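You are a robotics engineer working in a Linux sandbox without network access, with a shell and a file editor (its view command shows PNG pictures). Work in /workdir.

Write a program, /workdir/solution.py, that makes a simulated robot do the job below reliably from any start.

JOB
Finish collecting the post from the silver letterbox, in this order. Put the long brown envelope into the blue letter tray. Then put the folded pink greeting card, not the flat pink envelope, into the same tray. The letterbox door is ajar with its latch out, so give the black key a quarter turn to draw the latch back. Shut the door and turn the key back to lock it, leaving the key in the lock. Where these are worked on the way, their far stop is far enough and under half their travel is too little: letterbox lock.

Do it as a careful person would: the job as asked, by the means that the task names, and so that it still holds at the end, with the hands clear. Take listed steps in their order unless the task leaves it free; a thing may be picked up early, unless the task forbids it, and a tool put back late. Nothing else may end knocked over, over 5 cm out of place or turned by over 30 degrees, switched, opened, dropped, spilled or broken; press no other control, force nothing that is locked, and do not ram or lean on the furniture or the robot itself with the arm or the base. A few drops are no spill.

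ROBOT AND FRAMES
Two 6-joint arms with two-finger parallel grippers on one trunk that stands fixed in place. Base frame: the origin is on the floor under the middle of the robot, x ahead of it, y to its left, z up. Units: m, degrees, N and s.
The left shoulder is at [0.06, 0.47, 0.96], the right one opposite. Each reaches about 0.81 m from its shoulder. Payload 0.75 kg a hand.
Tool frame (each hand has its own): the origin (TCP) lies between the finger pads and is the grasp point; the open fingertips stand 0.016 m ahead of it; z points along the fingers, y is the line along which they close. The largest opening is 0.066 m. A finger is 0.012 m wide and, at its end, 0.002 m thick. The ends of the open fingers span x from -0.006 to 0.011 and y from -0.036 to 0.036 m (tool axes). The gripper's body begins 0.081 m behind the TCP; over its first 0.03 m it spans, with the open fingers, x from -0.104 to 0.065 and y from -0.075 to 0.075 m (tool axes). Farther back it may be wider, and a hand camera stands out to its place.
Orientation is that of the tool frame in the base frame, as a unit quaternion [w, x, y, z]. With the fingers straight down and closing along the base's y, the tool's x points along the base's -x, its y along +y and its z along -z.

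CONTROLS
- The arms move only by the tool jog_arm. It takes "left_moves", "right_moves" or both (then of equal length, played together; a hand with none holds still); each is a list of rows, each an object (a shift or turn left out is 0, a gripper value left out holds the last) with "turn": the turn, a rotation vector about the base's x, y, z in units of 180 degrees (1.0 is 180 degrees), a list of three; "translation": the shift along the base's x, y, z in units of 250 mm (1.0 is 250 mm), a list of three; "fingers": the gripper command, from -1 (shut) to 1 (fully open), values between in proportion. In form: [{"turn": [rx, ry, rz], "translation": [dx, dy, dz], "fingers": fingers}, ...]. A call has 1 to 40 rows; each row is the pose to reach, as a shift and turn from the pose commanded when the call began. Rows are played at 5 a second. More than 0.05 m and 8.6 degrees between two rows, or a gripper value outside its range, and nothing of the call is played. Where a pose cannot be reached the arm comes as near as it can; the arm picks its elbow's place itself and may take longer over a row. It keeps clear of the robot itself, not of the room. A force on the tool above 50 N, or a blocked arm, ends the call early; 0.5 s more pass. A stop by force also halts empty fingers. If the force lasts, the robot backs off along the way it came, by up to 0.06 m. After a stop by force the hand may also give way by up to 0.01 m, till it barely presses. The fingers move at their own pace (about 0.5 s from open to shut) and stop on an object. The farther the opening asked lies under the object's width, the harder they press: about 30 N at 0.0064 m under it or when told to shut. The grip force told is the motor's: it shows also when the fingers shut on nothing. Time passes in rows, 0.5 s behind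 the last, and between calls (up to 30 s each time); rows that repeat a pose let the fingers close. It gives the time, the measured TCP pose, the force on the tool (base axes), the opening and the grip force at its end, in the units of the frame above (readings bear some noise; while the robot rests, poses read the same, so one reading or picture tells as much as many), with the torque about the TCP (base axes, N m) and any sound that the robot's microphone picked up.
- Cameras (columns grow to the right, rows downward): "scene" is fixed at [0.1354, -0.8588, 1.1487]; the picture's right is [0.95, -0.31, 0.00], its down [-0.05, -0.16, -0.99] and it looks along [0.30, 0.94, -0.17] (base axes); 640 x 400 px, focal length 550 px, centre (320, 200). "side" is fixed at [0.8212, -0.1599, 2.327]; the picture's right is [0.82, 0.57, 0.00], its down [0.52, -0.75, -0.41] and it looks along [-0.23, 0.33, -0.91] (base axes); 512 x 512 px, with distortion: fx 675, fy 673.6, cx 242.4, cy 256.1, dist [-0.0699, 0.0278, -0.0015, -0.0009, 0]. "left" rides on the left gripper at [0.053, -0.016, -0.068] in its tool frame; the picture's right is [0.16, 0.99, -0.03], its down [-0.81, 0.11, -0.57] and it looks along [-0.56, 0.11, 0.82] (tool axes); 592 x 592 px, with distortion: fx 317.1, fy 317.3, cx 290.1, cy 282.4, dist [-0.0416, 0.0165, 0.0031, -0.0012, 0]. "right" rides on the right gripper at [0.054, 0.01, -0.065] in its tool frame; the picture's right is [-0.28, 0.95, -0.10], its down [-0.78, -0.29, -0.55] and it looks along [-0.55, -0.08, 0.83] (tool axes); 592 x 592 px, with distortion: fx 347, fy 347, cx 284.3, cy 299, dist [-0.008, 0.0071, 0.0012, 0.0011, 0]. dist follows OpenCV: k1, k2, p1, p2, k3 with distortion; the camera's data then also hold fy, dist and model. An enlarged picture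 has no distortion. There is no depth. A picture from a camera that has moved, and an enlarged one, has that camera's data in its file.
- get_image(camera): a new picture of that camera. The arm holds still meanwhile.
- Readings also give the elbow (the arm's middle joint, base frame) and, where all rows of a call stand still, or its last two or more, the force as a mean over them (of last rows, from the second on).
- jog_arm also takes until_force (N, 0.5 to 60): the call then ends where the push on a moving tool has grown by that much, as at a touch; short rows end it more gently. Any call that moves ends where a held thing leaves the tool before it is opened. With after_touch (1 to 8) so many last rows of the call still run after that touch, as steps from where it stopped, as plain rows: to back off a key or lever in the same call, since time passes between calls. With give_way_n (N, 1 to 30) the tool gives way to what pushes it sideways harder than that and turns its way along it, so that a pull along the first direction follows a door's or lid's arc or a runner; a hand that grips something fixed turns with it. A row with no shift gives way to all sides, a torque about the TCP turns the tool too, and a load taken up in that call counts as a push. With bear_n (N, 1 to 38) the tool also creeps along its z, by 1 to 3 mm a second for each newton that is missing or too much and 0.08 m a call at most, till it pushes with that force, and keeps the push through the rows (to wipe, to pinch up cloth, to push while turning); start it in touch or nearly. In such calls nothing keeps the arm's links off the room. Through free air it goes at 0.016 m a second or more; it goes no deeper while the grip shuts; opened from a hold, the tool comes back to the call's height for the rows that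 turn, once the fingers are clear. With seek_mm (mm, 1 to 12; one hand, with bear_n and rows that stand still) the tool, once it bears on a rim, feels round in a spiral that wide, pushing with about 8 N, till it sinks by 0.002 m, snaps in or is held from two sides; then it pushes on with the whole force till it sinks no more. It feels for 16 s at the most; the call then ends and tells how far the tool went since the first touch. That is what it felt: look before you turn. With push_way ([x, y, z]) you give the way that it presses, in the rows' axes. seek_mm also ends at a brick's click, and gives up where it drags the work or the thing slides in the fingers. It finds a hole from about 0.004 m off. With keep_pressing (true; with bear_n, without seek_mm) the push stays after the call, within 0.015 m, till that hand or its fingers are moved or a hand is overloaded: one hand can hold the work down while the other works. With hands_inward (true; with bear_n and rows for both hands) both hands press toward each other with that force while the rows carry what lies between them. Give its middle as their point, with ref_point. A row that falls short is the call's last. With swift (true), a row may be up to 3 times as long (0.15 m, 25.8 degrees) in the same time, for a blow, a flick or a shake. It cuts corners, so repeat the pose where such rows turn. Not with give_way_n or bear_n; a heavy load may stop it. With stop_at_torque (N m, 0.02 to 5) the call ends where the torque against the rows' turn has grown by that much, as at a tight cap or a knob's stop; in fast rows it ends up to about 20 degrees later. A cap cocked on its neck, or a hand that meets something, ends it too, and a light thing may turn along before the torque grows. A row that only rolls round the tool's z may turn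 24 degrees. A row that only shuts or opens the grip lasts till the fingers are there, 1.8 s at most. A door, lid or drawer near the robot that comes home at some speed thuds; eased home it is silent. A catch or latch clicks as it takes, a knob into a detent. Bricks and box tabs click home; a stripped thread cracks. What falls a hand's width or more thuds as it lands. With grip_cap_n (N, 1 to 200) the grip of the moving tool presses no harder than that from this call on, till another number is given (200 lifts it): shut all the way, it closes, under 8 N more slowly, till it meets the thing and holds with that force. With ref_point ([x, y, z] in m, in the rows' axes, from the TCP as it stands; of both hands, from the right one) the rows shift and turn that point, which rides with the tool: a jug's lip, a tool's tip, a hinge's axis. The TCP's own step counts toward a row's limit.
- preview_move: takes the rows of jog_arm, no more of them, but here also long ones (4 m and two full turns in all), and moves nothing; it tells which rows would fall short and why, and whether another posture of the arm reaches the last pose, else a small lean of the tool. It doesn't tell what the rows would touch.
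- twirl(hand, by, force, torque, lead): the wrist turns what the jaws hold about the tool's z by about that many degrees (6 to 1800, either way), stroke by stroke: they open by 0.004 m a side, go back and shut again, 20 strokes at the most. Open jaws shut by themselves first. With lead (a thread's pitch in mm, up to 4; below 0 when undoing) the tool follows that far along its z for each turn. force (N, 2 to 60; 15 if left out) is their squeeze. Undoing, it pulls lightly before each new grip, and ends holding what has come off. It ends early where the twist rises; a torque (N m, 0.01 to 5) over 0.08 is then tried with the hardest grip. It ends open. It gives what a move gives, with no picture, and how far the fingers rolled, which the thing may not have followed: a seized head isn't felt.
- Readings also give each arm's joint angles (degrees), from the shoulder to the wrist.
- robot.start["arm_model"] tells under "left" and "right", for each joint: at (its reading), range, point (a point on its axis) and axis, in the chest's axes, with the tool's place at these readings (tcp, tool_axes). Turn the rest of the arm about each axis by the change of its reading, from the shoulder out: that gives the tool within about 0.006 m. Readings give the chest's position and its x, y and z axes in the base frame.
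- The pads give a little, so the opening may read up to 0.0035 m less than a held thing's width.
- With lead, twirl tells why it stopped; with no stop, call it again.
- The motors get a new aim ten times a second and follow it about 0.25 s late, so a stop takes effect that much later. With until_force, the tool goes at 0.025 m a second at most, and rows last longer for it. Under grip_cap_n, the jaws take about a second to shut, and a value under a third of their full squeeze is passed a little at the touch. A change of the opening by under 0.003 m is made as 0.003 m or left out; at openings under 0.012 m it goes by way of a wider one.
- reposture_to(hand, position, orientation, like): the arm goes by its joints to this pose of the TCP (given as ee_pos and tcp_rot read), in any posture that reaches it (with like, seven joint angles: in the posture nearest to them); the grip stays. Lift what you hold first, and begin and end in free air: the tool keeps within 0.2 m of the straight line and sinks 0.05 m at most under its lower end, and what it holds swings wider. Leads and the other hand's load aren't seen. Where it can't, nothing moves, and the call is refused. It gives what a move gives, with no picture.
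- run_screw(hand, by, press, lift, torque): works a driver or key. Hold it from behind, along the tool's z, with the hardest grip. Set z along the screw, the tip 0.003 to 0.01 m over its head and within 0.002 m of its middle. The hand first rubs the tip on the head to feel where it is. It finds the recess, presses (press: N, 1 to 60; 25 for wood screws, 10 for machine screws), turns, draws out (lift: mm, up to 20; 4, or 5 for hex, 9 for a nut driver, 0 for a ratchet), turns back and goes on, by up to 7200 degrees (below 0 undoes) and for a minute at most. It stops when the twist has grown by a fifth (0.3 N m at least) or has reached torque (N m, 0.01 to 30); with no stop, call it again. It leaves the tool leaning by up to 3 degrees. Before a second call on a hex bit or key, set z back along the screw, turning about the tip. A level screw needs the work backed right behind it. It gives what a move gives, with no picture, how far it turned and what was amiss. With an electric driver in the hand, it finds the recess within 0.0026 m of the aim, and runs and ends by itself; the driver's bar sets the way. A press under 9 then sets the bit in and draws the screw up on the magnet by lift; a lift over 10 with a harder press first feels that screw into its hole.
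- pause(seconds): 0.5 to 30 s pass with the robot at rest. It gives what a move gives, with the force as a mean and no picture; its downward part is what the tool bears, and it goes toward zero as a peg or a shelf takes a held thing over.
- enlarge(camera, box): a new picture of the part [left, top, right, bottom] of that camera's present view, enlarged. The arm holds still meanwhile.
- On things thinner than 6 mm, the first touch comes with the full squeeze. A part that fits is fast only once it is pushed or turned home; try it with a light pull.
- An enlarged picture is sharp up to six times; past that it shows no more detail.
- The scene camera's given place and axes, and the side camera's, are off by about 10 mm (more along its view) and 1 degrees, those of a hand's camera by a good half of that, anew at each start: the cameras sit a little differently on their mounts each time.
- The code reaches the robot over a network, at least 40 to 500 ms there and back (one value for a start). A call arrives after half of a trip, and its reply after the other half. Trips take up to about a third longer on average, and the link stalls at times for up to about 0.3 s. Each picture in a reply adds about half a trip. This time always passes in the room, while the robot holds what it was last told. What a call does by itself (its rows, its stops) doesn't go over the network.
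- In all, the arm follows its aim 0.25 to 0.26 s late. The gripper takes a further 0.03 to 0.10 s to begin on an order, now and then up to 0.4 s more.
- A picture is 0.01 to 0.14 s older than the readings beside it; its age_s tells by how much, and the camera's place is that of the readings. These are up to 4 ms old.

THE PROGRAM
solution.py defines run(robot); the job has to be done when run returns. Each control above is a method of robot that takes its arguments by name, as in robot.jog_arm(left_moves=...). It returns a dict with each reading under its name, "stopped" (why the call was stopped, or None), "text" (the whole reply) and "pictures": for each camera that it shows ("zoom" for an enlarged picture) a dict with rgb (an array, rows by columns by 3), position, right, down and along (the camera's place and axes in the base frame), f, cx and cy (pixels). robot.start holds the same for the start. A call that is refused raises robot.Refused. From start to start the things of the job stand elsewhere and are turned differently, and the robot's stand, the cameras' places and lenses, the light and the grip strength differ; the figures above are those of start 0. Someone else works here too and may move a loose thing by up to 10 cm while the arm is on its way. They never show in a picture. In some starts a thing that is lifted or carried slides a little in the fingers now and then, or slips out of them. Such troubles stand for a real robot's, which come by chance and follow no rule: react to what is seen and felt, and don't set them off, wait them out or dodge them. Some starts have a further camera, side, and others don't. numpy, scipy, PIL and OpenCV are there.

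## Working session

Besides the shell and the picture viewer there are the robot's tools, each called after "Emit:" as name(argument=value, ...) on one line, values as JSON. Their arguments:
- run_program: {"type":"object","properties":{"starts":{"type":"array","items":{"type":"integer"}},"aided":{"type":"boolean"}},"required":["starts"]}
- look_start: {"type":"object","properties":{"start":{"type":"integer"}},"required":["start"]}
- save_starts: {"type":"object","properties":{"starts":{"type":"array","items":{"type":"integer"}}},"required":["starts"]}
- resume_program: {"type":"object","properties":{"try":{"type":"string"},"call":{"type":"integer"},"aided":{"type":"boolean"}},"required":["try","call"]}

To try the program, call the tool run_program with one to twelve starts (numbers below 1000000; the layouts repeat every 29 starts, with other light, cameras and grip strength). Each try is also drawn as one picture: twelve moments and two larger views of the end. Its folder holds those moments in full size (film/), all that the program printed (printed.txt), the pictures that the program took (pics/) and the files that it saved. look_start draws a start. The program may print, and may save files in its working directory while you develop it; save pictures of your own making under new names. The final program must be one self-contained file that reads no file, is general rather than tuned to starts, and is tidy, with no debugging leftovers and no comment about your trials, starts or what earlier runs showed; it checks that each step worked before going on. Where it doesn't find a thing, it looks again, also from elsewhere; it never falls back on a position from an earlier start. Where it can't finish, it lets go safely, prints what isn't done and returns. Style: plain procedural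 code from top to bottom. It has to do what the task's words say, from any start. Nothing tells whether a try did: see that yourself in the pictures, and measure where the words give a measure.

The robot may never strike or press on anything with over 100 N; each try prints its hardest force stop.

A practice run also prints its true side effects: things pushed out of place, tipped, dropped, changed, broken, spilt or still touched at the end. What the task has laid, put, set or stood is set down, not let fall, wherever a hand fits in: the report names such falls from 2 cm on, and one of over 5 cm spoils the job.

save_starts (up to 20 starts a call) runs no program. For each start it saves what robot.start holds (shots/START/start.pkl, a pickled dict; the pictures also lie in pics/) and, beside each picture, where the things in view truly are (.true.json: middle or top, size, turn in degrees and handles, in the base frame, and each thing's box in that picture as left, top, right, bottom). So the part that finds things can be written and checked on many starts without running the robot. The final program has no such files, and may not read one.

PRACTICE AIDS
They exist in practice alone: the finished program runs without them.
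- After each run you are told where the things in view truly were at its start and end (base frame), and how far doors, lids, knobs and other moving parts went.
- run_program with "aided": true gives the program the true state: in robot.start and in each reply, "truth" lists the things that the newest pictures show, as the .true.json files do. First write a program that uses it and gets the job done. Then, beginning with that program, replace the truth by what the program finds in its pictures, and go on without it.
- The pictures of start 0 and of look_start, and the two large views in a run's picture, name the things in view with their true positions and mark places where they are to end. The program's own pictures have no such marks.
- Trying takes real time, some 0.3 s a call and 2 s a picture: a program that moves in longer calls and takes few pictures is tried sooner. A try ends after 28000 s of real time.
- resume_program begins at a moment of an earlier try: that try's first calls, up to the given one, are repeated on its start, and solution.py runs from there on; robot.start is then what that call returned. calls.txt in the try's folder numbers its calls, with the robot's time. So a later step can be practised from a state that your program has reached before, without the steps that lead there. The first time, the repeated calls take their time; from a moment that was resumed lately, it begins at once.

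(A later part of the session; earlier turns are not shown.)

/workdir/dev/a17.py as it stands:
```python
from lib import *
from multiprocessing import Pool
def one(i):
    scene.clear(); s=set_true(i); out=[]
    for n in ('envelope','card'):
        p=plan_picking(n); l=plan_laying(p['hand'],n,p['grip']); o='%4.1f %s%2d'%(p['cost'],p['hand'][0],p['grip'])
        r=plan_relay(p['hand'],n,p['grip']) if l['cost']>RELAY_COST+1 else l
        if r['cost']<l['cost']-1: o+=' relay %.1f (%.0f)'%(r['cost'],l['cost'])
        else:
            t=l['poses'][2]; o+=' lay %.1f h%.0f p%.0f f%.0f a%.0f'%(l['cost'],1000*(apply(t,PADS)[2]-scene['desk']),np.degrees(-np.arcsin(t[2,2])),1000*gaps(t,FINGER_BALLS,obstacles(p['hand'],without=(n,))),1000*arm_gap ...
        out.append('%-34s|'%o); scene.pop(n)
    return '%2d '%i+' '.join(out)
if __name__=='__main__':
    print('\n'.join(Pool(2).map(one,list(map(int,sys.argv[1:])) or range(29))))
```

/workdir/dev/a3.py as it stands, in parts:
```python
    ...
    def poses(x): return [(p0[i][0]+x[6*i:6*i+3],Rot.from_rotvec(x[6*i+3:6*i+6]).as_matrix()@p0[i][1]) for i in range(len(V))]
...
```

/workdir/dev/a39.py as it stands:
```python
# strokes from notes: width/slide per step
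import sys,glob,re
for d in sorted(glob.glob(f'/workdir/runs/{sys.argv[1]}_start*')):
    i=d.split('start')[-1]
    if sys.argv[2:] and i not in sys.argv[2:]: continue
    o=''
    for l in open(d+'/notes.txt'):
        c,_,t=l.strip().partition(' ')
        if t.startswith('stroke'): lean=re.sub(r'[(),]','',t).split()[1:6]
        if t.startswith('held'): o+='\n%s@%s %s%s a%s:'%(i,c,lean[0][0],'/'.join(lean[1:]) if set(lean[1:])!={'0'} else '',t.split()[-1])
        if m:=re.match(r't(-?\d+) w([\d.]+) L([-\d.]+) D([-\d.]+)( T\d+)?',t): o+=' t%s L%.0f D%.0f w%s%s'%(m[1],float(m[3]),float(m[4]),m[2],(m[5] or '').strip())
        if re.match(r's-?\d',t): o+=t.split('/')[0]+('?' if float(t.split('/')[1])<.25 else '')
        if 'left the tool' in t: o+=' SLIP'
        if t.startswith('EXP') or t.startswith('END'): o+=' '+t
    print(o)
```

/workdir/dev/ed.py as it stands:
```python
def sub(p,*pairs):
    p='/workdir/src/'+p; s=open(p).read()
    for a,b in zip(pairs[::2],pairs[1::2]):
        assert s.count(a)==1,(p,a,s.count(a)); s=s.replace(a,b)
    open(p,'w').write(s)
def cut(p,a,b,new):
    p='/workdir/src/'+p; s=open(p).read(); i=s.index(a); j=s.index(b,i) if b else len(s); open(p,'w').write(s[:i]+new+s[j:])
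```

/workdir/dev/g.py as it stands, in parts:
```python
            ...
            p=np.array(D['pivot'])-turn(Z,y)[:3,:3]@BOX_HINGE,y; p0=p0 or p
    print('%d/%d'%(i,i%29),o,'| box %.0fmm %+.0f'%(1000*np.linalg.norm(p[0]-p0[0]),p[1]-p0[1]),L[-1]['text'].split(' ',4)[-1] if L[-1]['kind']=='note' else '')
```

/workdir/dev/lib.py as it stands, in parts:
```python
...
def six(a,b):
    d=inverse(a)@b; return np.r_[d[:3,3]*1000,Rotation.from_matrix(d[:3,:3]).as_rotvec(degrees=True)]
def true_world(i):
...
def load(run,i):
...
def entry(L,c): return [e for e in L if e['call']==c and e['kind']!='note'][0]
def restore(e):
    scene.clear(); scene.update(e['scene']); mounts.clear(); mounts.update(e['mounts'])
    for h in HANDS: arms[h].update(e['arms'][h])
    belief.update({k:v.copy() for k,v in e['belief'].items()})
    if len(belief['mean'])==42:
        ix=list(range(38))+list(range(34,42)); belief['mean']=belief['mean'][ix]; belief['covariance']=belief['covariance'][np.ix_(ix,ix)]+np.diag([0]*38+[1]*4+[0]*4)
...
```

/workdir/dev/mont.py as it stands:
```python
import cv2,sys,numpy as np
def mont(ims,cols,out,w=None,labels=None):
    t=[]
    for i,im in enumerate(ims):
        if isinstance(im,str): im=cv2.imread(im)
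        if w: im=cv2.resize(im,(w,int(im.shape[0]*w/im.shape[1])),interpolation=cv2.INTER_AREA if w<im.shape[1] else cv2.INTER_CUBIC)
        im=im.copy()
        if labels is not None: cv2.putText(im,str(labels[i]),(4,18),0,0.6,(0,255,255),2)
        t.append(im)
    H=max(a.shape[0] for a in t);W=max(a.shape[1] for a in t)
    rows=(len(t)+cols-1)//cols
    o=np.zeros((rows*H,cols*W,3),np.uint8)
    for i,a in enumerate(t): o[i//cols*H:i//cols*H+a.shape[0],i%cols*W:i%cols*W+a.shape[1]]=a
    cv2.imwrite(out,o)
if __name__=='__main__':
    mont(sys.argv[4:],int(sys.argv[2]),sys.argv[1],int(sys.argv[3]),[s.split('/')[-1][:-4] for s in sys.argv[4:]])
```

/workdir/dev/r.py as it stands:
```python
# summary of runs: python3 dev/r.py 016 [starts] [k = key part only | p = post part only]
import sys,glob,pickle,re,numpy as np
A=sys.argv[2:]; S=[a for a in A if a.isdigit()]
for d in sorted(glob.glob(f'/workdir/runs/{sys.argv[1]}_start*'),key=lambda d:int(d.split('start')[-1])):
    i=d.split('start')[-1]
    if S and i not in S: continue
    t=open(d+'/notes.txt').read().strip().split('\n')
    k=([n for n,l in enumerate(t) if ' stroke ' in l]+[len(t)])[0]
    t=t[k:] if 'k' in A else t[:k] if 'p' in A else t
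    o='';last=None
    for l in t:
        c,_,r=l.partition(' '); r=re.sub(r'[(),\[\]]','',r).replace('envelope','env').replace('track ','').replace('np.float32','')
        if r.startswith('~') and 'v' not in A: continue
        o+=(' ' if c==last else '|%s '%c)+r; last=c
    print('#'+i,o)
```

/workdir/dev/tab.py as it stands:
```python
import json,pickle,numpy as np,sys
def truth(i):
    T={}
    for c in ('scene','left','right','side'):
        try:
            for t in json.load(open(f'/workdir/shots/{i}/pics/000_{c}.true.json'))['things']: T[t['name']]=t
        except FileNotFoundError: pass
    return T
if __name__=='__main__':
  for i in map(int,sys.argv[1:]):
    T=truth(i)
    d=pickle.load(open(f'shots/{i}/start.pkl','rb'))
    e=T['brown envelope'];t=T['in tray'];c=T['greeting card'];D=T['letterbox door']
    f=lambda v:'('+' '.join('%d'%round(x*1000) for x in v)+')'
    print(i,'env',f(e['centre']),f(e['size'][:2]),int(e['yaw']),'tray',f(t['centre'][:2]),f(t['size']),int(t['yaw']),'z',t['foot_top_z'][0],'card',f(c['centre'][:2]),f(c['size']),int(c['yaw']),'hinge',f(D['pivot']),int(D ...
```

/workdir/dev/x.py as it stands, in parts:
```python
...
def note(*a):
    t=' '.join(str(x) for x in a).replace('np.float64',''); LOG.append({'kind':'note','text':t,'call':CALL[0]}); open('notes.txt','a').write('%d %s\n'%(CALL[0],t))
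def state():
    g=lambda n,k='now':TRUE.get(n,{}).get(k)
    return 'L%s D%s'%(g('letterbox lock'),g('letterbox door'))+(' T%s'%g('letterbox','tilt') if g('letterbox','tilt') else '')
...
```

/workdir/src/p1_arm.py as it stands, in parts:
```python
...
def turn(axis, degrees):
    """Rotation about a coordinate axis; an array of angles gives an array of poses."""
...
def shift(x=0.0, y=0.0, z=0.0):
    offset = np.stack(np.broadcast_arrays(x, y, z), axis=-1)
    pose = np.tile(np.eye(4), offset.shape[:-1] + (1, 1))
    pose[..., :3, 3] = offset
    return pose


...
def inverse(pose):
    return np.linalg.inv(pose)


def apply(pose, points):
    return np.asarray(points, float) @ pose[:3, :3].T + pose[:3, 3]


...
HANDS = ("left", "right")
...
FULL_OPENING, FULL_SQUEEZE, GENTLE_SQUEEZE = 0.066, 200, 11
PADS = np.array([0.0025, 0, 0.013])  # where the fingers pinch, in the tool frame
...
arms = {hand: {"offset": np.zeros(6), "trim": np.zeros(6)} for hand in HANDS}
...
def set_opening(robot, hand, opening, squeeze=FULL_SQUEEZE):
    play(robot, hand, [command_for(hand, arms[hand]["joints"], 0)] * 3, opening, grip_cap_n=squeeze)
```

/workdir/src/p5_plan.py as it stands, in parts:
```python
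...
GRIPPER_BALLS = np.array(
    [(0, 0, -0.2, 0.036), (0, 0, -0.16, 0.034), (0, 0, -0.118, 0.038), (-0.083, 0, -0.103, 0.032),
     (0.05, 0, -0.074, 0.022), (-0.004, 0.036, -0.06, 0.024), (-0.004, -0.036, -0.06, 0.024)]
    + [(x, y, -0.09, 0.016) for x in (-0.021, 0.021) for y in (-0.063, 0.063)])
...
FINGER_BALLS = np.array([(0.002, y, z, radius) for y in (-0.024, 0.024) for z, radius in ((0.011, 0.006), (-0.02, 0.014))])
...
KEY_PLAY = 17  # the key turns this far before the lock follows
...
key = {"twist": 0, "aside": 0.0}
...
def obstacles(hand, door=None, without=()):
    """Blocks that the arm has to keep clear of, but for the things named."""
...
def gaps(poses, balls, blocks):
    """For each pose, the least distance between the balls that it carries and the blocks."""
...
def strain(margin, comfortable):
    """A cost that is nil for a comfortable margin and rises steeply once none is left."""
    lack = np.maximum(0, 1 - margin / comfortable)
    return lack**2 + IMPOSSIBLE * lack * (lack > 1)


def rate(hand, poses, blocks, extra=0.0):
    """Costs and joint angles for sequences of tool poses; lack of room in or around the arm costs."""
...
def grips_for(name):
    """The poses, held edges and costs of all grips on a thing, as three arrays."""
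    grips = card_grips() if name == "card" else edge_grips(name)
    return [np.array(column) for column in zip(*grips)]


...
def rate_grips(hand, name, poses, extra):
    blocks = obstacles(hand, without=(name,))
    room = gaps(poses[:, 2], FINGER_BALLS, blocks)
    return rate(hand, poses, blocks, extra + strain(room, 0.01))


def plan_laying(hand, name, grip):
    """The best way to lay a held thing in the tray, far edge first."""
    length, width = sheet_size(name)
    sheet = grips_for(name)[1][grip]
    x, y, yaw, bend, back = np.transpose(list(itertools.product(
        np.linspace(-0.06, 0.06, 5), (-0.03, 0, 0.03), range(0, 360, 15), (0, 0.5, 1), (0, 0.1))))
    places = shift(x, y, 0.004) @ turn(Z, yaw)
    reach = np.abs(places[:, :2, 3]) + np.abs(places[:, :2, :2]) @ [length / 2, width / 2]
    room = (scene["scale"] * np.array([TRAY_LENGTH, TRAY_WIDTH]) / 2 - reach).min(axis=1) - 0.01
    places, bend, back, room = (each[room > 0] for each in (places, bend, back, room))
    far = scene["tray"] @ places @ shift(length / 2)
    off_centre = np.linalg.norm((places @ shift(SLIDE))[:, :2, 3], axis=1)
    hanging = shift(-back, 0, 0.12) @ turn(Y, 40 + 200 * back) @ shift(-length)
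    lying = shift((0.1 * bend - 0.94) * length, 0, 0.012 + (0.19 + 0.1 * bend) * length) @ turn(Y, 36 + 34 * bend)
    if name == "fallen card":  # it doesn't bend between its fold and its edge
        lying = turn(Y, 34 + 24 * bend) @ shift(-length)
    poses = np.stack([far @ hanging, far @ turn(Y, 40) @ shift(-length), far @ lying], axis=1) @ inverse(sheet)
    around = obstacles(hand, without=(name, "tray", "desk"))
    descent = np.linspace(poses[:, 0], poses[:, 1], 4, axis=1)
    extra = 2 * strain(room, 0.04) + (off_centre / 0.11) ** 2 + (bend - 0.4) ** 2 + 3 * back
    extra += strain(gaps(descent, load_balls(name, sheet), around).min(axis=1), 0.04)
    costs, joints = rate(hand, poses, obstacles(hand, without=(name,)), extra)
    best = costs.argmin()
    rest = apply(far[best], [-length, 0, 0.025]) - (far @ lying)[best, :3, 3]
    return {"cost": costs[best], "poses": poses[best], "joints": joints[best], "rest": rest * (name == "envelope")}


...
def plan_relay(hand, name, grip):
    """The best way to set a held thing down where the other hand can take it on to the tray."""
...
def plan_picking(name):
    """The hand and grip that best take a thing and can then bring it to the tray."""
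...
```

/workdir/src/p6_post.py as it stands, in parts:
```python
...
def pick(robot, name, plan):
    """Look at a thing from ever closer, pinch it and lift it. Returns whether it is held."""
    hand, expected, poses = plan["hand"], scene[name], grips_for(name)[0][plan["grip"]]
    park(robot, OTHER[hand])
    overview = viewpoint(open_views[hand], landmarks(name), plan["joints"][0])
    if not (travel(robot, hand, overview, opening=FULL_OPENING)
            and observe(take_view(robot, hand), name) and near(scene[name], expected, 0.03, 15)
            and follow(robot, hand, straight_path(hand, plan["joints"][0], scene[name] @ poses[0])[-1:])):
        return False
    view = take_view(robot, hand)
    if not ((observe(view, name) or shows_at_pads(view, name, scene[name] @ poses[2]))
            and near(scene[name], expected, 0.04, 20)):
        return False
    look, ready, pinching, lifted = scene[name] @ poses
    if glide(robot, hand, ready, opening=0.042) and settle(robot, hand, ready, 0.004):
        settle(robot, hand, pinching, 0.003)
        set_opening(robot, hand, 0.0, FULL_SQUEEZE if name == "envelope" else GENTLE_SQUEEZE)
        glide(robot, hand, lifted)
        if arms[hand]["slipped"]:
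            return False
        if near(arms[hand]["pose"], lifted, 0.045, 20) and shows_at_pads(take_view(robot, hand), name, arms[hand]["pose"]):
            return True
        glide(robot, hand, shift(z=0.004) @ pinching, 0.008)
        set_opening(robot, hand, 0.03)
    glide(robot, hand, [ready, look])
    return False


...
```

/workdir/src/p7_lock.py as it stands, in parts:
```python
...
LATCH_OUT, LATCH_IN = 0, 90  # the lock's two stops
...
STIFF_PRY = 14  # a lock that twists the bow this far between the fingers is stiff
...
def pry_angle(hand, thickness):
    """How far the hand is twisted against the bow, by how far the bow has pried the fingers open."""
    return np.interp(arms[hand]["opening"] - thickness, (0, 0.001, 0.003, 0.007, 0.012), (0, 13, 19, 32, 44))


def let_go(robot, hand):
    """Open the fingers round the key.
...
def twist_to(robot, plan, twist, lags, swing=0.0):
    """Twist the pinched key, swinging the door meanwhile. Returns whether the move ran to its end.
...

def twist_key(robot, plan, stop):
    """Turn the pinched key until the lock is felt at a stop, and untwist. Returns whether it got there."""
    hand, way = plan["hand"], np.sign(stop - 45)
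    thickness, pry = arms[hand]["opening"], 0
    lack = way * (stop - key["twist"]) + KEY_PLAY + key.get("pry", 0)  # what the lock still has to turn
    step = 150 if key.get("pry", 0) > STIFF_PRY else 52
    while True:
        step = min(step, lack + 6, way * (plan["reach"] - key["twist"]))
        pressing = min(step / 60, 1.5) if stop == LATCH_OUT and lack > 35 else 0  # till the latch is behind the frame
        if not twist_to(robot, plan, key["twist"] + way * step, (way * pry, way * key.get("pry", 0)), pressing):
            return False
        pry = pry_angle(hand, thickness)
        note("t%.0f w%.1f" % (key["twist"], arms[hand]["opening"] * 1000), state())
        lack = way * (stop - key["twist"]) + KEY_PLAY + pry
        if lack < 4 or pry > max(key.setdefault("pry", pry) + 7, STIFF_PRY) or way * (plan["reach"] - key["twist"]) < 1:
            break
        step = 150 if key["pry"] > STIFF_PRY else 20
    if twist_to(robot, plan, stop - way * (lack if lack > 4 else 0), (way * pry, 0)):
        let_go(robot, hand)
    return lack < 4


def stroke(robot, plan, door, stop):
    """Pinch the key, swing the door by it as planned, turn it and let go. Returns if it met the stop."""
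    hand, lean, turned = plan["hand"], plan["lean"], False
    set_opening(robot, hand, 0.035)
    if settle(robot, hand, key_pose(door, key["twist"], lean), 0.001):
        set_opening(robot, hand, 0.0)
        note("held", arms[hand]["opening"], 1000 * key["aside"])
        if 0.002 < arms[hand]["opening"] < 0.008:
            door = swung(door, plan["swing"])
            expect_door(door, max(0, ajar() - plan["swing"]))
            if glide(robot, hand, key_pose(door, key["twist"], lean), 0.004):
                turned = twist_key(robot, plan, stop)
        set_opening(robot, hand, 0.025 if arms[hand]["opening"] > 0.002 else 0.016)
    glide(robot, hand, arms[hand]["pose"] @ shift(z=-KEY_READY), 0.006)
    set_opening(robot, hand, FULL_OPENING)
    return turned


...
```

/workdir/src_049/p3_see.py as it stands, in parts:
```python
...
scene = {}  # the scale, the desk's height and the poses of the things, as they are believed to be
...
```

```bash
cd /workdir && python3 - <<'E'
import sys; sys.path.insert(0,'dev')
from lib import *
L=load('051',4003)
for c in (26,27,28,29):
    restore(entry(L,c)); P=arms['left']['pose']; B=obstacles('left',without=('robot','desk','box','wall','envelope','card'))
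    T=entry(L,c-1)['all']['in tray']; tt=shift(*T['centre'][:2],T['centre'][2]-T['size'][2]/2)@turn(Z,T['yaw']-90)
    print(c,[round(1000*float(gaps(P,b[None],B))) for b in GRIPPER_BALLS],[round(1000*float(gaps(P,b[None],B))) for b in FINGER_BALLS],1000*apply(inverse(scene['tray'])@P,PADS),(inverse(scene['tray'])@P)[:3,2],six(tt,scene['tray']))
restore(entry(L,26)); p=plan_laying('left','envelope',26); P=p['poses'][2]; print(p['cost'],p['joints'],[round(1000*float(gaps(P,b[None],B))) for b in GRIPPER_BALLS],1000*apply(inverse(scene['tray'])@P,PADS))
restore(entry(L,13)); poses,_,extra=grips_for('envelope')
for h in HANDS:
    c,j=rate_grips(h,'envelope',scene['envelope']@poses,extra)
    for g in np.argsort(c)[:7]: print(h,g,round(c[g],1),round(plan_laying(h,'envelope',g)['cost'],1),j[g][:,2], round(plan_relay(h,'envelope',g)['cost'],1) if g in np.argsort(c)[:2] else '')
print(arms['left']['offset'],six(true_world(1)[0]['envelope'],scene['envelope']))
E
```

```text
26 [238, 217, 194, 247, 164, 166, 220, 265, 177, 239, 150] [224, 214, 184, 175] [ 21.3  63.2 264. ] [ 0.3 -0.9 -0.2] [-0.6 -3.4  3.6  0.   0.  -0.1]
27 [126, 91, 49, 94, 11, 16, 32, 78, 63, 46, 58] [54, 29, 26, -5] [54.4 84.4 79.7] [ 0.4 -0.9 -0.2] [-8.3 -8.   3.6  0.   0.   0.9]
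28 [128, 93, 52, 97, 13, 19, 33, 79, 66, 46, 61] [52, 28, 24, -4] [60.9 86.8 80.9] [ 0.4 -0.9 -0.2] [-14.9 -12.4   3.6   0.    0.    1.9]
29 [131, 97, 56, 105, 13, 24, 41, 86, 70, 52, 61] [57, 36, 26, 6] [64.2 87.  90. ] [ 0.4 -0.9 -0.2] [-29.9 -20.6   3.6   0.    0.    1.9]
6.13895079314736 [[  1.2  37.4  75.3 -76.1  98.   63.8]
 [  1.2  49.8  77.5 -74.5  94.3  78. ]
 [  1.1  63.8  65.3 -74.2  90.4  92.2]] [118, 83, 39, 76, 7, 11, 15, 62, 58, 31, 55] [49.4 81.1 61.3]
left 26 0.9 6.3 [48.8 67.7 49.9 50.1] 11.4
left 27 0.9 104.6 [47.4 66.7 48.6 48.8] 11.4
left 21 104.9 0.8 [21.2 53.  24.7 25.2] 
left 19 105.1 0.6 [21.2 21.2 21.2 21.2] 
left 18 105.1 0.6 [21.2 21.2 21.2 21.2] 
left 20 105.1 0.6 [21.2 51.4 21.2 21.2] 
left 16 105.1 1.2 [21.2 21.2 21.2 21.2] 
right 29 2.2 106.2 [21.8 54.7 41.8 37.1] 6.8
right 30 2.4 183.6 [57.6 75.  62.1 61. ] 8.0
right 31 4.1 190.3 [59.1 76.2 63.5 62.4] 
right 32 9.3 290.0 [71.7 86.7 73.1 73. ] 
right 22 104.1 4.9 [21.2 21.2 21.2 21.2] 
right 28 104.1 104.7 [21.2 52.4 38.6 33.3] 
right 24 104.1 4.6 [21.2 21.2 21.2 21.2] 
[-0.2 -0.4  0.1  0.1  0.2  0.7] [-2.1 -3.9  0.1  0.   0.   0.2]
```

```bash
cd /workdir && python3 - <<'E'
import sys; sys.path.insert(0,'dev')
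from ed import *
sub('p5_plan.py','''    costs, joints = rate(hand, poses, obstacles(hand, without=(name,)), extra)
    best = costs.argmin()
''','''    blocks = obstacles(hand, without=(name,))
    extra += 6 * strain(gaps(poses[:, 2], FINGER_BALLS, blocks) + 0.015, 0.04)
    costs, joints = rate(hand, poses, blocks, extra)
    best = costs.argmin()
''')
E
OMP_NUM_THREADS=1 python3 dev/a17.py 1 6 22 26 28; python3 - <<'E'
import sys; sys.path.insert(0,'/workdir/dev')
from lib import *
L=load('051',4003); restore(entry(L,13)); p=plan_picking('envelope'); print(p['hand'],p['grip'],p['cost'])
E
sh dev/b.sh
```

```text
 1  3.1 l22 lay 1.4 h72 p42 f51 a27  |  3.2 r 6 relay 3.2 (215)          |
 6  5.5 r24 lay 4.1 h68 p28 f36 a13  |  0.7 r 6 lay 0.7 h62 p53 f38 a39  |
22  2.9 r24 lay 2.3 h63 p24 f36 a24  |  0.1 r30 lay 0.1 h67 p53 f43 a51  |
26  1.2 l20 lay 0.7 h57 p44 f31 a33  |  3.1 r31 relay 3.0 (9)            |
28 20.1 r32 relay 12.4 (365)         |  2.8 l 4 lay 0.3 h67 p36 f42 a37  |
right 29 9.035055791905126
```

Emit:
run_program(starts=[4003,5010,5011,5012,5013,5014,5015,5016,5017,5018], aided=true)

```text
start 4003: the program ran to its end; ended at 373 s after 165 calls; force stops 0; side effects: none; picture: runs/055_start4003/film.png
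truly, at the start (base frame, m): brown envelope middle [0.663, -0.139, 1.042], turned -96.0 degrees; in tray middle [0.472, 0.233, 0.773], turned 60.0 degrees; greeting card middle [0.384, -0.302, 0.817], turned -13.0 degrees; letterbox lock middle [0.538, -0.216, 0.887], turned to 0.0 degrees (shut 0.0, open 90.0); letterbox door middle [0.567, -0.153, 0.882], turned to 25.0 degrees (shut 0.0, open 112.0); black key middle [0.528, -0.2, 0.887], turned -31.0 degrees
truly, at the end (base frame, m): brown envelope middle [0.46, 0.245, 0.744], turned 178.0 degrees; in tray middle [0.497, 0.234, 0.773], turned 58.0 degrees; greeting card middle [0.384, -0.302, 0.817], turned -13.0 degrees; letterbox lock middle [0.538, -0.216, 0.887], turned to 0.0 degrees (shut 0.0, open 90.0); letterbox door middle [0.567, -0.153, 0.882], turned to 25.0 degrees (shut 0.0, open 112.0)
truly, parts that move: letterbox lock turns from 0 (shut) to 90 (open) degrees: 0 at the start, 0 to 0 on the way, 0 at the end; letterbox door turns from 0 (shut) to 112 (open) degrees: 25 at the start, 25 to 25 on the way, 25 at the end
Not done: the card isn't in the tray, and the letterbox isn't locked

start 5010: the program ran to its end; ended at 219 s after 97 calls; force stops 0; side effects: none; picture: runs/055_start5010/film.png
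truly, at the start (base frame, m): brown envelope middle [0.684, -0.396, 1.074], turned -96.0 degrees; in tray middle [0.562, -0.038, 0.799], turned -47.0 degrees; greeting card middle [0.424, -0.786, 0.844], turned -17.0 degrees; letterbox lock middle [0.556, -0.474, 0.916], turned to 0.0 degrees (shut 0.0, open 90.0); letterbox door middle [0.586, -0.41, 0.91], turned to 25.0 degrees (shut 0.0, open 112.0); black key middle [0.546, -0.459, 0.915], turned -31.0 degrees
truly, at the end (base frame, m): brown envelope middle [0.579, -0.032, 0.77], turned 16.0 degrees; in tray middle [0.562, -0.038, 0.799], turned -47.0 degrees; greeting card middle [0.563, -0.012, 0.8], turned -31.0 degrees; letterbox lock middle [0.628, -0.493, 0.916], turned to 0.1 degrees (shut 0.0, open 90.0); letterbox door middle [0.625, -0.423, 0.91], turned to 0.0 degrees (shut 0.0, open 112.0); black key middle [0.612, -0.484, 0.915], turned -2.0 degrees
truly, parts that move: letterbox lock turns from 0 (shut) to 90 (open) degrees: 0 at the start, 0 to 90 on the way, 0.1 at the end; letterbox door turns from 0 (shut) to 112 (open) degrees: 25 at the start, -0 to 25 on the way, 0 at the end

start 5011: the program ran to its end; ended at 527 s after 255 calls; force stops 0; side effects: none; picture: runs/055_start5011/film.png
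truly, at the start (base frame, m): brown envelope middle [0.667, 0.157, 1.08], turned -89.0 degrees; in tray middle [0.421, 0.373, 0.801], turned 6.0 degrees; greeting card middle [0.302, -0.191, 0.846], turned 77.0 degrees; letterbox lock middle [0.548, 0.061, 0.919], turned to 0.0 degrees (shut 0.0, open 90.0); letterbox door middle [0.57, 0.13, 0.914], turned to 25.0 degrees (shut 0.0, open 112.0); black key middle [0.536, 0.076, 0.919], turned -24.0 degrees
truly, at the end (base frame, m): brown envelope middle [0.412, 0.34, 0.771], turned -100.0 degrees; in tray middle [0.421, 0.373, 0.801], turned 6.0 degrees; greeting card middle [0.443, 0.318, 0.801], turned 72.0 degrees; letterbox lock middle [0.66, 0.044, 0.919], turned to 4.2 degrees (shut 0.0, open 90.0); letterbox door middle [0.636, 0.112, 0.914], turned to 0.0 degrees (shut 0.0, open 112.0)
truly, parts that move: letterbox lock turns from 0 (shut) to 90 (open) degrees: 0 at the start, 0 to 90 on the way, 4.2 at the end; letterbox door turns from 0 (shut) to 112 (open) degrees: 25 at the start, -0 to 25 on the way, 0 at the end
Not done: the letterbox isn't seen to be shut and locked with its key in

start 5012: the program ran to its end; ended at 372 s after 170 calls; force stops 0; side effects: none; picture: runs/055_start5012/film.png
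truly, at the start (base frame, m): brown envelope middle [0.664, -0.078, 0.95], turned -92.0 degrees; in tray middle [0.525, 0.284, 0.706], turned 85.0 degrees; greeting card middle [0.304, -0.286, 0.745], turned 95.0 degrees; letterbox lock middle [0.555, -0.154, 0.809], turned to 0.0 degrees (shut 0.0, open 90.0); letterbox door middle [0.578, -0.095, 0.805], turned to 25.0 degrees (shut 0.0, open 112.0); black key middle [0.546, -0.14, 0.809], turned -27.0 degrees; letterbox middle [0.653, -0.104, 0.812], turned -92.0 degrees
truly, at the end (base frame, m): brown envelope middle [0.563, 0.275, 0.679], turned -6.0 degrees; in tray middle [0.525, 0.284, 0.706], turned 85.0 degrees; greeting card middle [0.304, -0.286, 0.745], turned 95.0 degrees; letterbox lock middle [0.555, -0.154, 0.809], turned to 0.0 degrees (shut 0.0, open 90.0); letterbox door middle [0.578, -0.095, 0.805], turned to 25.0 degrees (shut 0.0, open 112.0)
truly, parts that move: letterbox lock turns from 0 (shut) to 90 (open) degrees: 0 at the start, 0 to 0 on the way, 0 at the end; letterbox door turns from 0 (shut) to 112 (open) degrees: 25 at the start, 25 to 25 on the way, 25 at the end
Not done: the card isn't in the tray, and the letterbox isn't locked

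start 5013: the program ran to its end; ended at 393 s after 178 calls; force stops 0; side effects: none; picture: runs/055_start5013/film.png
truly, at the start (base frame, m): brown envelope middle [0.67, -0.081, 0.939], turned -85.0 degrees; in tray middle [0.582, 0.216, 0.696], turned -152.0 degrees; greeting card middle [0.446, -0.282, 0.735], turned 81.0 degrees; letterbox lock middle [0.572, -0.168, 0.799], turned to 0.0 degrees (shut 0.0, open 90.0); letterbox door middle [0.587, -0.108, 0.795], turned to 25.0 degrees (shut 0.0, open 112.0); black key middle [0.561, -0.157, 0.799], turned -20.0 degrees
truly, at the end (base frame, m): brown envelope middle [0.592, 0.181, 0.67], turned -80.0 degrees; in tray middle [0.582, 0.216, 0.696], turned -152.0 degrees; greeting card middle [0.446, -0.282, 0.735], turned 81.0 degrees; letterbox lock middle [0.572, -0.168, 0.799], turned to 0.0 degrees (shut 0.0, open 90.0); letterbox door middle [0.587, -0.108, 0.795], turned to 25.0 degrees (shut 0.0, open 112.0)
truly, parts that move: letterbox lock turns from 0 (shut) to 90 (open) degrees: 0 at the start, 0 to 0 on the way, 0 at the end; letterbox door turns from 0 (shut) to 112 (open) degrees: 25 at the start, 25 to 25 on the way, 25 at the end
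Not done: the card isn't in the tray, and the letterbox isn't locked

start 5014: the program ran to its end; ended at 393 s after 189 calls; force stops 0; side effects: none; picture: runs/055_start5014/film.png
truly, at the start (base frame, m): brown envelope middle [0.636, -0.134, 0.948], turned -93.0 degrees; in tray middle [0.516, 0.169, 0.702], turned 178.0 degrees; greeting card middle [0.369, -0.207, 0.741], turned 25.0 degrees; letterbox lock middle [0.525, -0.207, 0.806], turned to 0.0 degrees (shut 0.0, open 90.0); letterbox door middle [0.549, -0.149, 0.801], turned to 25.0 degrees (shut 0.0, open 112.0); black key middle [0.515, -0.194, 0.806], turned -28.0 degrees; letterbox middle [0.625, -0.161, 0.809], turned -93.0 degrees
truly, at the end (base frame, m): brown envelope middle [0.521, 0.16, 0.675], turned -105.0 degrees; in tray middle [0.516, 0.169, 0.702], turned 178.0 degrees; greeting card middle [0.37, -0.204, 0.742], turned 20.0 degrees; letterbox lock middle [0.525, -0.207, 0.806], turned to 0.0 degrees (shut 0.0, open 90.0); letterbox door middle [0.549, -0.149, 0.801], turned to 25.0 degrees (shut 0.0, open 112.0)
truly, parts that move: letterbox lock turns from 0 (shut) to 90 (open) degrees: 0 at the start, 0 to 0 on the way, 0 at the end; letterbox door turns from 0 (shut) to 112 (open) degrees: 25 at the start, 25 to 25 on the way, 25 at the end
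Not done: the card isn't in the tray, and the letterbox isn't locked

start 5015: the program ran to its end; ended at 609 s after 229 calls; force stops 0; side effects: none; picture: runs/055_start5015/film.png
truly, at the start (base frame, m): brown envelope middle [0.448, 0.499, 0.957], turned -46.0 degrees; in tray middle [0.153, 0.638, 0.71], turned 79.0 degrees; greeting card middle [0.493, 0.233, 0.75], turned 78.0 degrees; letterbox lock middle [0.426, 0.368, 0.815], turned to 0.0 degrees (shut 0.0, open 90.0); letterbox door middle [0.4, 0.425, 0.81], turned to 25.0 degrees (shut 0.0, open 112.0); black key middle [0.41, 0.37, 0.815], turned 19.0 degrees; letterbox middle [0.46, 0.473, 0.818], turned -46.0 degrees
truly, at the end (base frame, m): brown envelope middle [0.114, 0.688, 0.684], turned 170.0 degrees; in tray middle [0.153, 0.638, 0.71], turned 79.0 degrees; greeting card middle [0.492, 0.233, 0.75], turned 78.0 degrees; letterbox lock middle [0.426, 0.368, 0.815], turned to 0.0 degrees (shut 0.0, open 90.0); letterbox door middle [0.4, 0.425, 0.81], turned to 25.0 degrees (shut 0.0, open 112.0); black key middle [0.41, 0.37, 0.815], turned 19.0 degrees; letterbox middle [0.46, 0.473, 0.818], turned -46.0 degrees
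truly, parts that move: letterbox lock turns from 0 (shut) to 90 (open) degrees: 0 at the start, 0 to 0 on the way, 0 at the end; letterbox door turns from 0 (shut) to 112 (open) degrees: 25 at the start, 25 to 25 on the way, 25 at the end; letter scale tare button slides from 0 (shut) to 2 (open) mm: -0 at the start, -0 to -0 on the way, -0 at the end
Not done: the card isn't in the tray, and the letterbox isn't locked

start 5016: the program ran to its end; ended at 454 s after 191 calls; force stops 0; side effects: brown envelope was let fall 3 cm into its place; picture: runs/055_start5016/film.png
truly, at the start (base frame, m): brown envelope middle [0.621, -0.248, 1.051], turned -135.0 degrees; in tray middle [0.657, 0.212, 0.779], turned -4.0 degrees; greeting card middle [0.336, -0.13, 0.823], turned -110.0 degrees; letterbox lock middle [0.474, -0.228, 0.894], turned to 0.0 degrees (shut 0.0, open 90.0); letterbox door middle [0.537, -0.197, 0.889], turned to 25.0 degrees (shut 0.0, open 112.0); black key middle [0.476, -0.209, 0.894], turned -70.0 degrees; letterbox middle [0.59, -0.263, 0.898], turned -135.0 degrees
truly, at the end (base frame, m): brown envelope middle [0.655, 0.256, 0.749], turned 81.0 degrees; in tray middle [0.656, 0.209, 0.779], turned -4.0 degrees; greeting card middle [0.307, -0.038, 0.823], turned 149.0 degrees; letterbox lock middle [0.473, -0.228, 0.894], turned to 0.0 degrees (shut 0.0, open 90.0); letterbox door middle [0.536, -0.198, 0.889], turned to 25.0 degrees (shut 0.0, open 112.0)
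truly, parts that move: letterbox lock turns from 0 (shut) to 90 (open) degrees: 0 at the start, 0 to 0 on the way, 0 at the end; letterbox door turns from 0 (shut) to 112 (open) degrees: 25 at the start, 25 to 25 on the way, 25 at the end
Not done: the card isn't in the tray, and the letterbox isn't locked

start 5017: the program ran to its end; ended at 229 s after 91 calls; force stops 0; side effects: none; picture: runs/055_start5017/film.png
truly, at the start (base frame, m): brown envelope middle [0.563, 0.387, 0.968], turned -44.0 degrees; in tray middle [0.408, 0.649, 0.718], turned 127.0 degrees; greeting card middle [0.486, 0.051, 0.758], turned 110.0 degrees; letterbox lock middle [0.546, 0.252, 0.824], turned to 0.0 degrees (shut 0.0, open 90.0); letterbox door middle [0.517, 0.31, 0.819], turned to 25.0 degrees (shut 0.0, open 112.0); letterbox middle [0.577, 0.36, 0.827], turned -44.0 degrees; black key middle [0.529, 0.254, 0.824], turned 21.0 degrees
truly, at the end (base frame, m): brown envelope middle [0.45, 0.674, 0.691], turned 37.0 degrees; in tray middle [0.408, 0.649, 0.718], turned 127.0 degrees; greeting card middle [0.423, 0.64, 0.718], turned -72.0 degrees; letterbox lock middle [0.596, 0.292, 0.824], turned to 0.1 degrees (shut 0.0, open 90.0); letterbox door middle [0.545, 0.331, 0.819], turned to 0.0 degrees (shut 0.0, open 112.0)
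truly, parts that move: letterbox lock turns from 0 (shut) to 90 (open) degrees: 0 at the start, 0 to 90 on the way, 0.1 at the end; letterbox door turns from 0 (shut) to 112 (open) degrees: 25 at the start, -0 to 25 on the way, 0 at the end

start 5018: the program ran to its end; ended at 341 s after 156 calls; force stops 0; side effects: none; picture: runs/055_start5018/film.png
truly, at the start (base frame, m): brown envelope middle [0.663, -0.139, 1.042], turned -96.0 degrees; in tray middle [0.472, 0.233, 0.773], turned 60.0 degrees; greeting card middle [0.384, -0.302, 0.817], turned -13.0 degrees; letterbox lock middle [0.538, -0.216, 0.887], turned to 0.0 degrees (shut 0.0, open 90.0); letterbox door middle [0.567, -0.153, 0.882], turned to 25.0 degrees (shut 0.0, open 112.0); black key middle [0.528, -0.2, 0.887], turned -31.0 degrees
truly, at the end (base frame, m): brown envelope middle [0.503, 0.202, 0.744], turned -20.0 degrees; in tray middle [0.472, 0.233, 0.773], turned 60.0 degrees; greeting card middle [0.458, 0.204, 0.774], turned 15.0 degrees; letterbox lock middle [0.615, -0.24, 0.887], turned to 0.1 degrees (shut 0.0, open 90.0); letterbox door middle [0.612, -0.17, 0.882], turned to 0.2 degrees (shut 0.0, open 112.0)
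truly, parts that move: letterbox lock turns from 0 (shut) to 90 (open) degrees: 0 at the start, 0 to 90 on the way, 0.1 at the end; letterbox door turns from 0 (shut) to 112 (open) degrees: 25 at the start, -0 to 25 on the way, 0.2 at the end
```

```bash
cd /workdir && python3 dev/g.py 055
```

```text
4003/1  12El 26<in tray 8> 27<in tray 17> 30chi46 30Cr 50Cr 69Cr 88Cr 107Cr 126Cr 145Cr END the card isn't in the tray, and the letterbox isn't locked L0.0 D25.0 -3,0 t2 | box 0mm +0 in the tray, and the letterbox isn't locked L0.0 D25.0 -3,0 t2
5010/22  12Er 30Cr 58K 81Kdddddddddd | box 4mm +3 -3,-1 t2
5011/23  12El 30Cl 56K 70A 78K 104K 128K 151K 173K 189A 197K 219K 241K END the letterbox isn't seen to be shut and locked with its key in L4.2 D0.0 -5,0 t5 | box 23mm +12 seen to be shut and locked with its key in L4.2 D0.0 -5,0 t5
5012/24  12El 31Cr 51Cr 72Cr 93Cr 112Cr 131Cr 150Cr END the card isn't in the tray, and the letterbox isn't locked L0.0 D25.0 -2,0 t2 | box 0mm +0 in the tray, and the letterbox isn't locked L0.0 D25.0 -2,0 t2
5013/25  12El 30Cr 51Cr 72Cr 93Cr 114Cr 135Cr 156Cr END the card isn't in the tray, and the letterbox isn't locked L0.0 D25.0 -2,-1 t2 | box 0mm +0 in the tray, and the letterbox isn't locked L0.0 D25.0 -2,-1 t2
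5014/26  12El 32Cr 53Cr 78Cr 103Cr 128Cr 153Cr 164Cr END the card isn't in the tray, and the letterbox isn't locked L0.0 D25.0 -2,0 t2 | box 0mm +0 in the tray, and the letterbox isn't locked L0.0 D25.0 -2,0 t2
5015/27  14El 32Cl 60Cl 88Cl 116Cl 144Cl 172Cl 200Cl END the card isn't in the tray, and the letterbox isn't locked L0.0 D25.0 -2,0 t2 | box 0mm +0 in the tray, and the letterbox isn't locked L0.0 D25.0 -2,0 t2
5016/28  12Er 31El 49Cl 66Cr 68chi28 85Cr 104Cr 123Cr 142Cl 166Cl END the card isn't in the tray, and the letterbox isn't locked L0.0 D25.0 -2,0 t2 | box 1mm +0 in the tray, and the letterbox isn't locked L0.0 D25.0 -2,0 t2
5017/0  12El 29Cl 54K 73K | box 4mm +1 -3,0 t2
5018/1  12El 30Cr 50Cr 69Cr 88Cl 119K 138K | box 11mm +2 -4,0 t2
```

```bash
cd /workdir && python3 - <<'E'
import sys; sys.path.insert(0,'dev')
from lib import *
for i,cs,h in ((5012,range(38,44),'right'),(5010,range(36,40),'right'),(5017,range(35,40),'left'),(5011,range(36,41),'left')):
  L=load('055',i)
  for c in cs:
    e=entry(L,c); r=e['reply']
    if 'right_grip_width' in r: print(i,c,e['args'],r['t'],r[h+'_grip_width'],r[h+'_grip_force'],e['all']['greeting card']['centre'])
E
python3 dev/a39.py 055 5011 5010;python3 dev/r.py 055 5011 k | cut -c1-1200; python3 dev/r.py 055 5010 k | tail -c 900
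```

```text
5012 38 {'right_moves': 4} 80.1 0.042 0.0 [0.304, -0.286, 0.745]
5012 39 {'right_moves': 3} 81.6 0.027 0.0 [0.304, -0.286, 0.745]
5012 40 {'right_moves': 7} 83.8 0.0 0.0 [0.304, -0.286, 0.745]
5012 42 {'right_moves': 40} 93.6 0.0 0.1 [0.304, -0.286, 0.745]
5012 43 {'right_moves': 17} 97.8 0.0 0.0 [0.304, -0.286, 0.745]
5010 36 {'right_moves': 4} 75.7 0.0418 0.1 [0.424, -0.786, 0.844]
5010 37 {'right_moves': 3} 77.1 0.0166 0.0 [0.424, -0.786, 0.844]
5010 38 {'right_moves': 7} 79.3 0.0011 10.6 [0.423, -0.788, 0.942]
5017 35 {'left_moves': 4} 77.7 0.042 0.1 [0.486, 0.051, 0.758]
5017 36 {'left_moves': 3} 79.7 0.0005 4.1 [0.486, 0.05, 0.758]
5017 37 {'left_moves': 7} 81.9 0.0009 22.2 [0.484, 0.051, 0.855]
5017 39 {'left_moves': 40} 91.6 0.0009 22.6 [0.509, 0.397, 1.345]
5011 36 {'left_moves': 4} 64.2 0.042 0.1 [0.302, -0.191, 0.846]
5011 37 {'left_moves': 3} 65.5 0.0171 0.0 [0.302, -0.191, 0.846]
5011 38 {'left_moves': 7} 67.5 0.001 22.2 [0.303, -0.192, 0.943]
5011 40 {'left_moves': 40} 76.9 0.001 22.1 [0.447, 0.176, 1.327]

5010@58 r a0.0: t52 L7 D15 w11.2 t142 L90 D14 w13.3s3
5010@81 r a0.0: t-52 L-0 D0 w13.3s6 END None L0.1 D0.0 -3,-1 t2

5011@56 l a0.0: t52 L42 D16 w4.9 t72 L62 D16 w4.9 t92 L82 D16 w4.9 t112 L90 D16 w5.9 t126 L90 D16 w8.8s-3
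5011@78 l a0.0: t35 L45 D-0 w4.9 t15 L25 D-0 w4.9 t-5 L5 D0 w4.9 t-23 L-0 D0 w5.9 t-27 L-0 D0 w6.6s2
5011@104 l a0.0: t-23 L-0 D0 w5.9 t-27 L-0 D0 w7.0s-3
5011@128 l a0.0: t-23 L-0 D0 w5.9 t-27 L-0 D0 w6.6s-1
5011@151 l a0.0: t-23 L-0 D-0 w5.9 t-27 L-0 D0 w6.6s2
5011@173 l-6/-6/0/0 a0.0: t-23 L-0 D-0 w5.9 t-27 L-0 D0 w7.0s-2
5011@197 l-6/-6/0/0 a0.0: t-23 L-0 D-0 w5.9 t-27 L-0 D0 w7.0s-1
5011@219 l-6/-6/0/0 a0.0: t-23 L-0 D0 w5.9 t-27 L-0 D0 w7.0s-0
5011@241 l-12/-12/0/0 a0.0: t-23 L-0 D-0 w5.9 t-27 L-0 D0 w7.0s0 END the letterbox isn't seen to be shut and locked with its key in L4.2 D0.0 -5,0 t5
#5011 |47 stroke left 0 0 0 0 145 0.0 ajar 25.0|49 door 0.9 1 1 -6 0 0 0 chi2 BOX 25.5 9.4 L0.0 D25.0 stroke left 0 0 0 0 145 0.0 ajar 25.5|52 door 0.89 1 3 0 0 0 1 chi0 KEY 0 18 L0.0 D25.0|56 held 0.0049 0.0|58 t52 w4.9 L42.0 D15.5|59 t72 w4.9 L61.5 D15.6|60 t92 w4.9 L81.8 D15.6|61 t112 w5.9 L90.0 D15.7|62 t126 w8.8 L90.0 D15.8|67 door 0.88 -2 -1 1 0 1 -1 chi0 KEY 87 15 L90.0 D15.5 s-3/1 stroke left 0 0 0 0 -27 0.0 ajar 15.4|69 door 0.89 1 3 -5 0 0 0 chi1 BOX 15.5 7.5 L90.0 D15.5 stroke left 0 0 0 0 -27 0.0 ajar 15.5|70 ASTRAY  -52.  -54.   97. -127.  -41.   41. -55.  32. 104. -51. -60.  30. "m can't take that pose from this posture; short by 0.003 m and 0.0 degrees"|74 door 0.88 -1 -2 2 0 1 -1 chi0 KEY 87 15 L90.0 D15.5|78 held 0.0049 0.0|79 heard: thud|80 t35 w4.9 L44.8 D-0.0|81 t15 w4.9 L24.9 D-0.0|82 t-5 w4.9 L5.0 D0.0|83 t-23 w5.9 L-0.0 D0.0|84 t-27 w6.6 L-0.0 D0.1|93 door 0.88 2 0 -1 0 0 1 chi0 KEY 3 17 L1.7 D0.2 s2/1 stroke left 0 0 0 0 -27 0.0 ajar 0.0|96 door 0.9 0 0 -3 0 0 0 chi1 BOX 0.5 9.1 L1.7 D0.2 stroke left 0 0 0 0 -27 0.0 ajar 0.5|100 door 0.88 2 1 1 0 0 1 chi0 KEY 3 17 L1.7 D0.2|104 held 0.0049 0.0|106 t-23 w5.9 L-0.0 D0.1|107 t-27 w7.0 L-0.0 D0.2|116 door 0.88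 1
.0 stroke right 0 0 0 0 145 0.0 ajar 25.5|52 door 0.89 -1 -1 -3 0 0 1 chi1 KEY 0 18 L0.0 D25.0|58 held 0.005 0.0|60 t52 w11.2 L6.7 D14.7|61 t142 w13.3 L90.0 D13.8|66 door 0.89 0 4 -2 0 1 0 chi0 KEY 93 17 L90.0 D13.9 s3/1 stroke right 0 0 0 0 -56 0.0 ajar 15.4|68 door 0.86 1 -5 -3 0 -1 0 chi1 BOX 14.0 8.7 L90.0 D13.9 stroke right 0 0 0 0 -56 0.0 ajar 14.0|71 door 0.89 -1 5 0 0 1 0 chi0 KEY 90 17 L90.0 D13.9|81 held 0.005 0.0|82 heard: thud|83 t-52 w13.3 L-0.0 D0.1|92 door 0.87 4 -4 -2 0 1 2 chi1 KEY 0 16 L0.0 D0.0 s6/1 stroke right 0 0 0 0 -56 0.0 ajar -0.0|94 door 0.0 0 0 0 0 0 0 door 0.0 32 3 0 0 0 12 door 0.0 10 0 -1 3 1 9 door 0.0 -29 15 38 -17 5 -8 door 0.0 -66 59 -28 2 -4 -4 door 0.0 -60 -80 0 0 0 0 door 0.0 -60 80 0 0 0 0 door 0.0 60 0 0 0 0 0 door 0.2 199 -31 3 20 0 39 door 0.16 87 128 62 12 2 32|96 door 0.9 1 -3 -2 0 0 -1 chi1 BOX 0.0 10.5 L0.1 D0.0|97 END None L0.1 D0.0 -3-1 t2
```

```bash
cd /workdir; python3 - <<'E'
import sys; sys.path.insert(0,'dev')
from ed import *
sub('p5_plan.py','extra += 6 * strain(gaps(poses[:, 2], FINGER_BALLS','extra += 15 * strain(gaps(poses[:, 2], FINGER_BALLS')
sub('p6_post.py','        set_opening(robot, hand, 0.0, FULL_SQUEEZE if name == "envelope" else GENTLE_SQUEEZE)\n','''        set_opening(robot, hand, 0.0)
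        if name != "envelope":  # the stiff card is squeezed out of a hard pinch
            set_opening(robot, hand, 0.0, GENTLE_SQUEEZE)
''')
cut('p7_lock.py','def twist_key','def stroke(','''def twist_key(robot, plan, stop):
    """Turn the pinched key to a stop, unless it jams, and untwist. Returns whether it got there."""
    hand, way = plan["hand"], np.sign(stop - 45)
    thickness, pry = arms[hand]["opening"], 0
    lack = way * (stop - key["twist"]) + KEY_PLAY + key.get("pry", 0)  # what the lock still has to turn
    step = 150 if key.get("pry", 0) > STIFF_PRY else 52
    while True:
        step = min(step, lack + 5, way * (plan["reach"] - key["twist"]))
        pressing = min(step / 60, 1.5) if stop == LATCH_OUT and lack > 35 else 0  # till the latch is behind the frame
        if not twist_to(robot, plan, key["twist"] + way * step, (way * pry, way * key.get("pry", 0)), pressing):
            return False
        pry = pry_angle(hand, thickness)
        note("t%.0f w%.1f" % (key["twist"], arms[hand]["opening"] * 1000), state())
        lack = way * (stop - key["twist"]) + KEY_PLAY + key.setdefault("pry", pry)
        if lack < -2 or pry > max(key["pry"] + 7, STIFF_PRY) or way * (plan["reach"] - key["twist"]) < 1:
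            break
        step = 150 if key["pry"] > STIFF_PRY else 20
    if twist_to(robot, plan, stop if lack < 4 else key["twist"] - way * (KEY_PLAY + pry), (way * pry, 0)):
        let_go(robot, hand)
    return lack < 4


''')
E
sh dev/b.sh; sed -i "s/,L\[-1\]\['text'\].split(' ',4)\[-1\] if/,' '.join(L[-1]['text'].split()[-2:]) if/" dev/g.py
```

```text
(no output)
```

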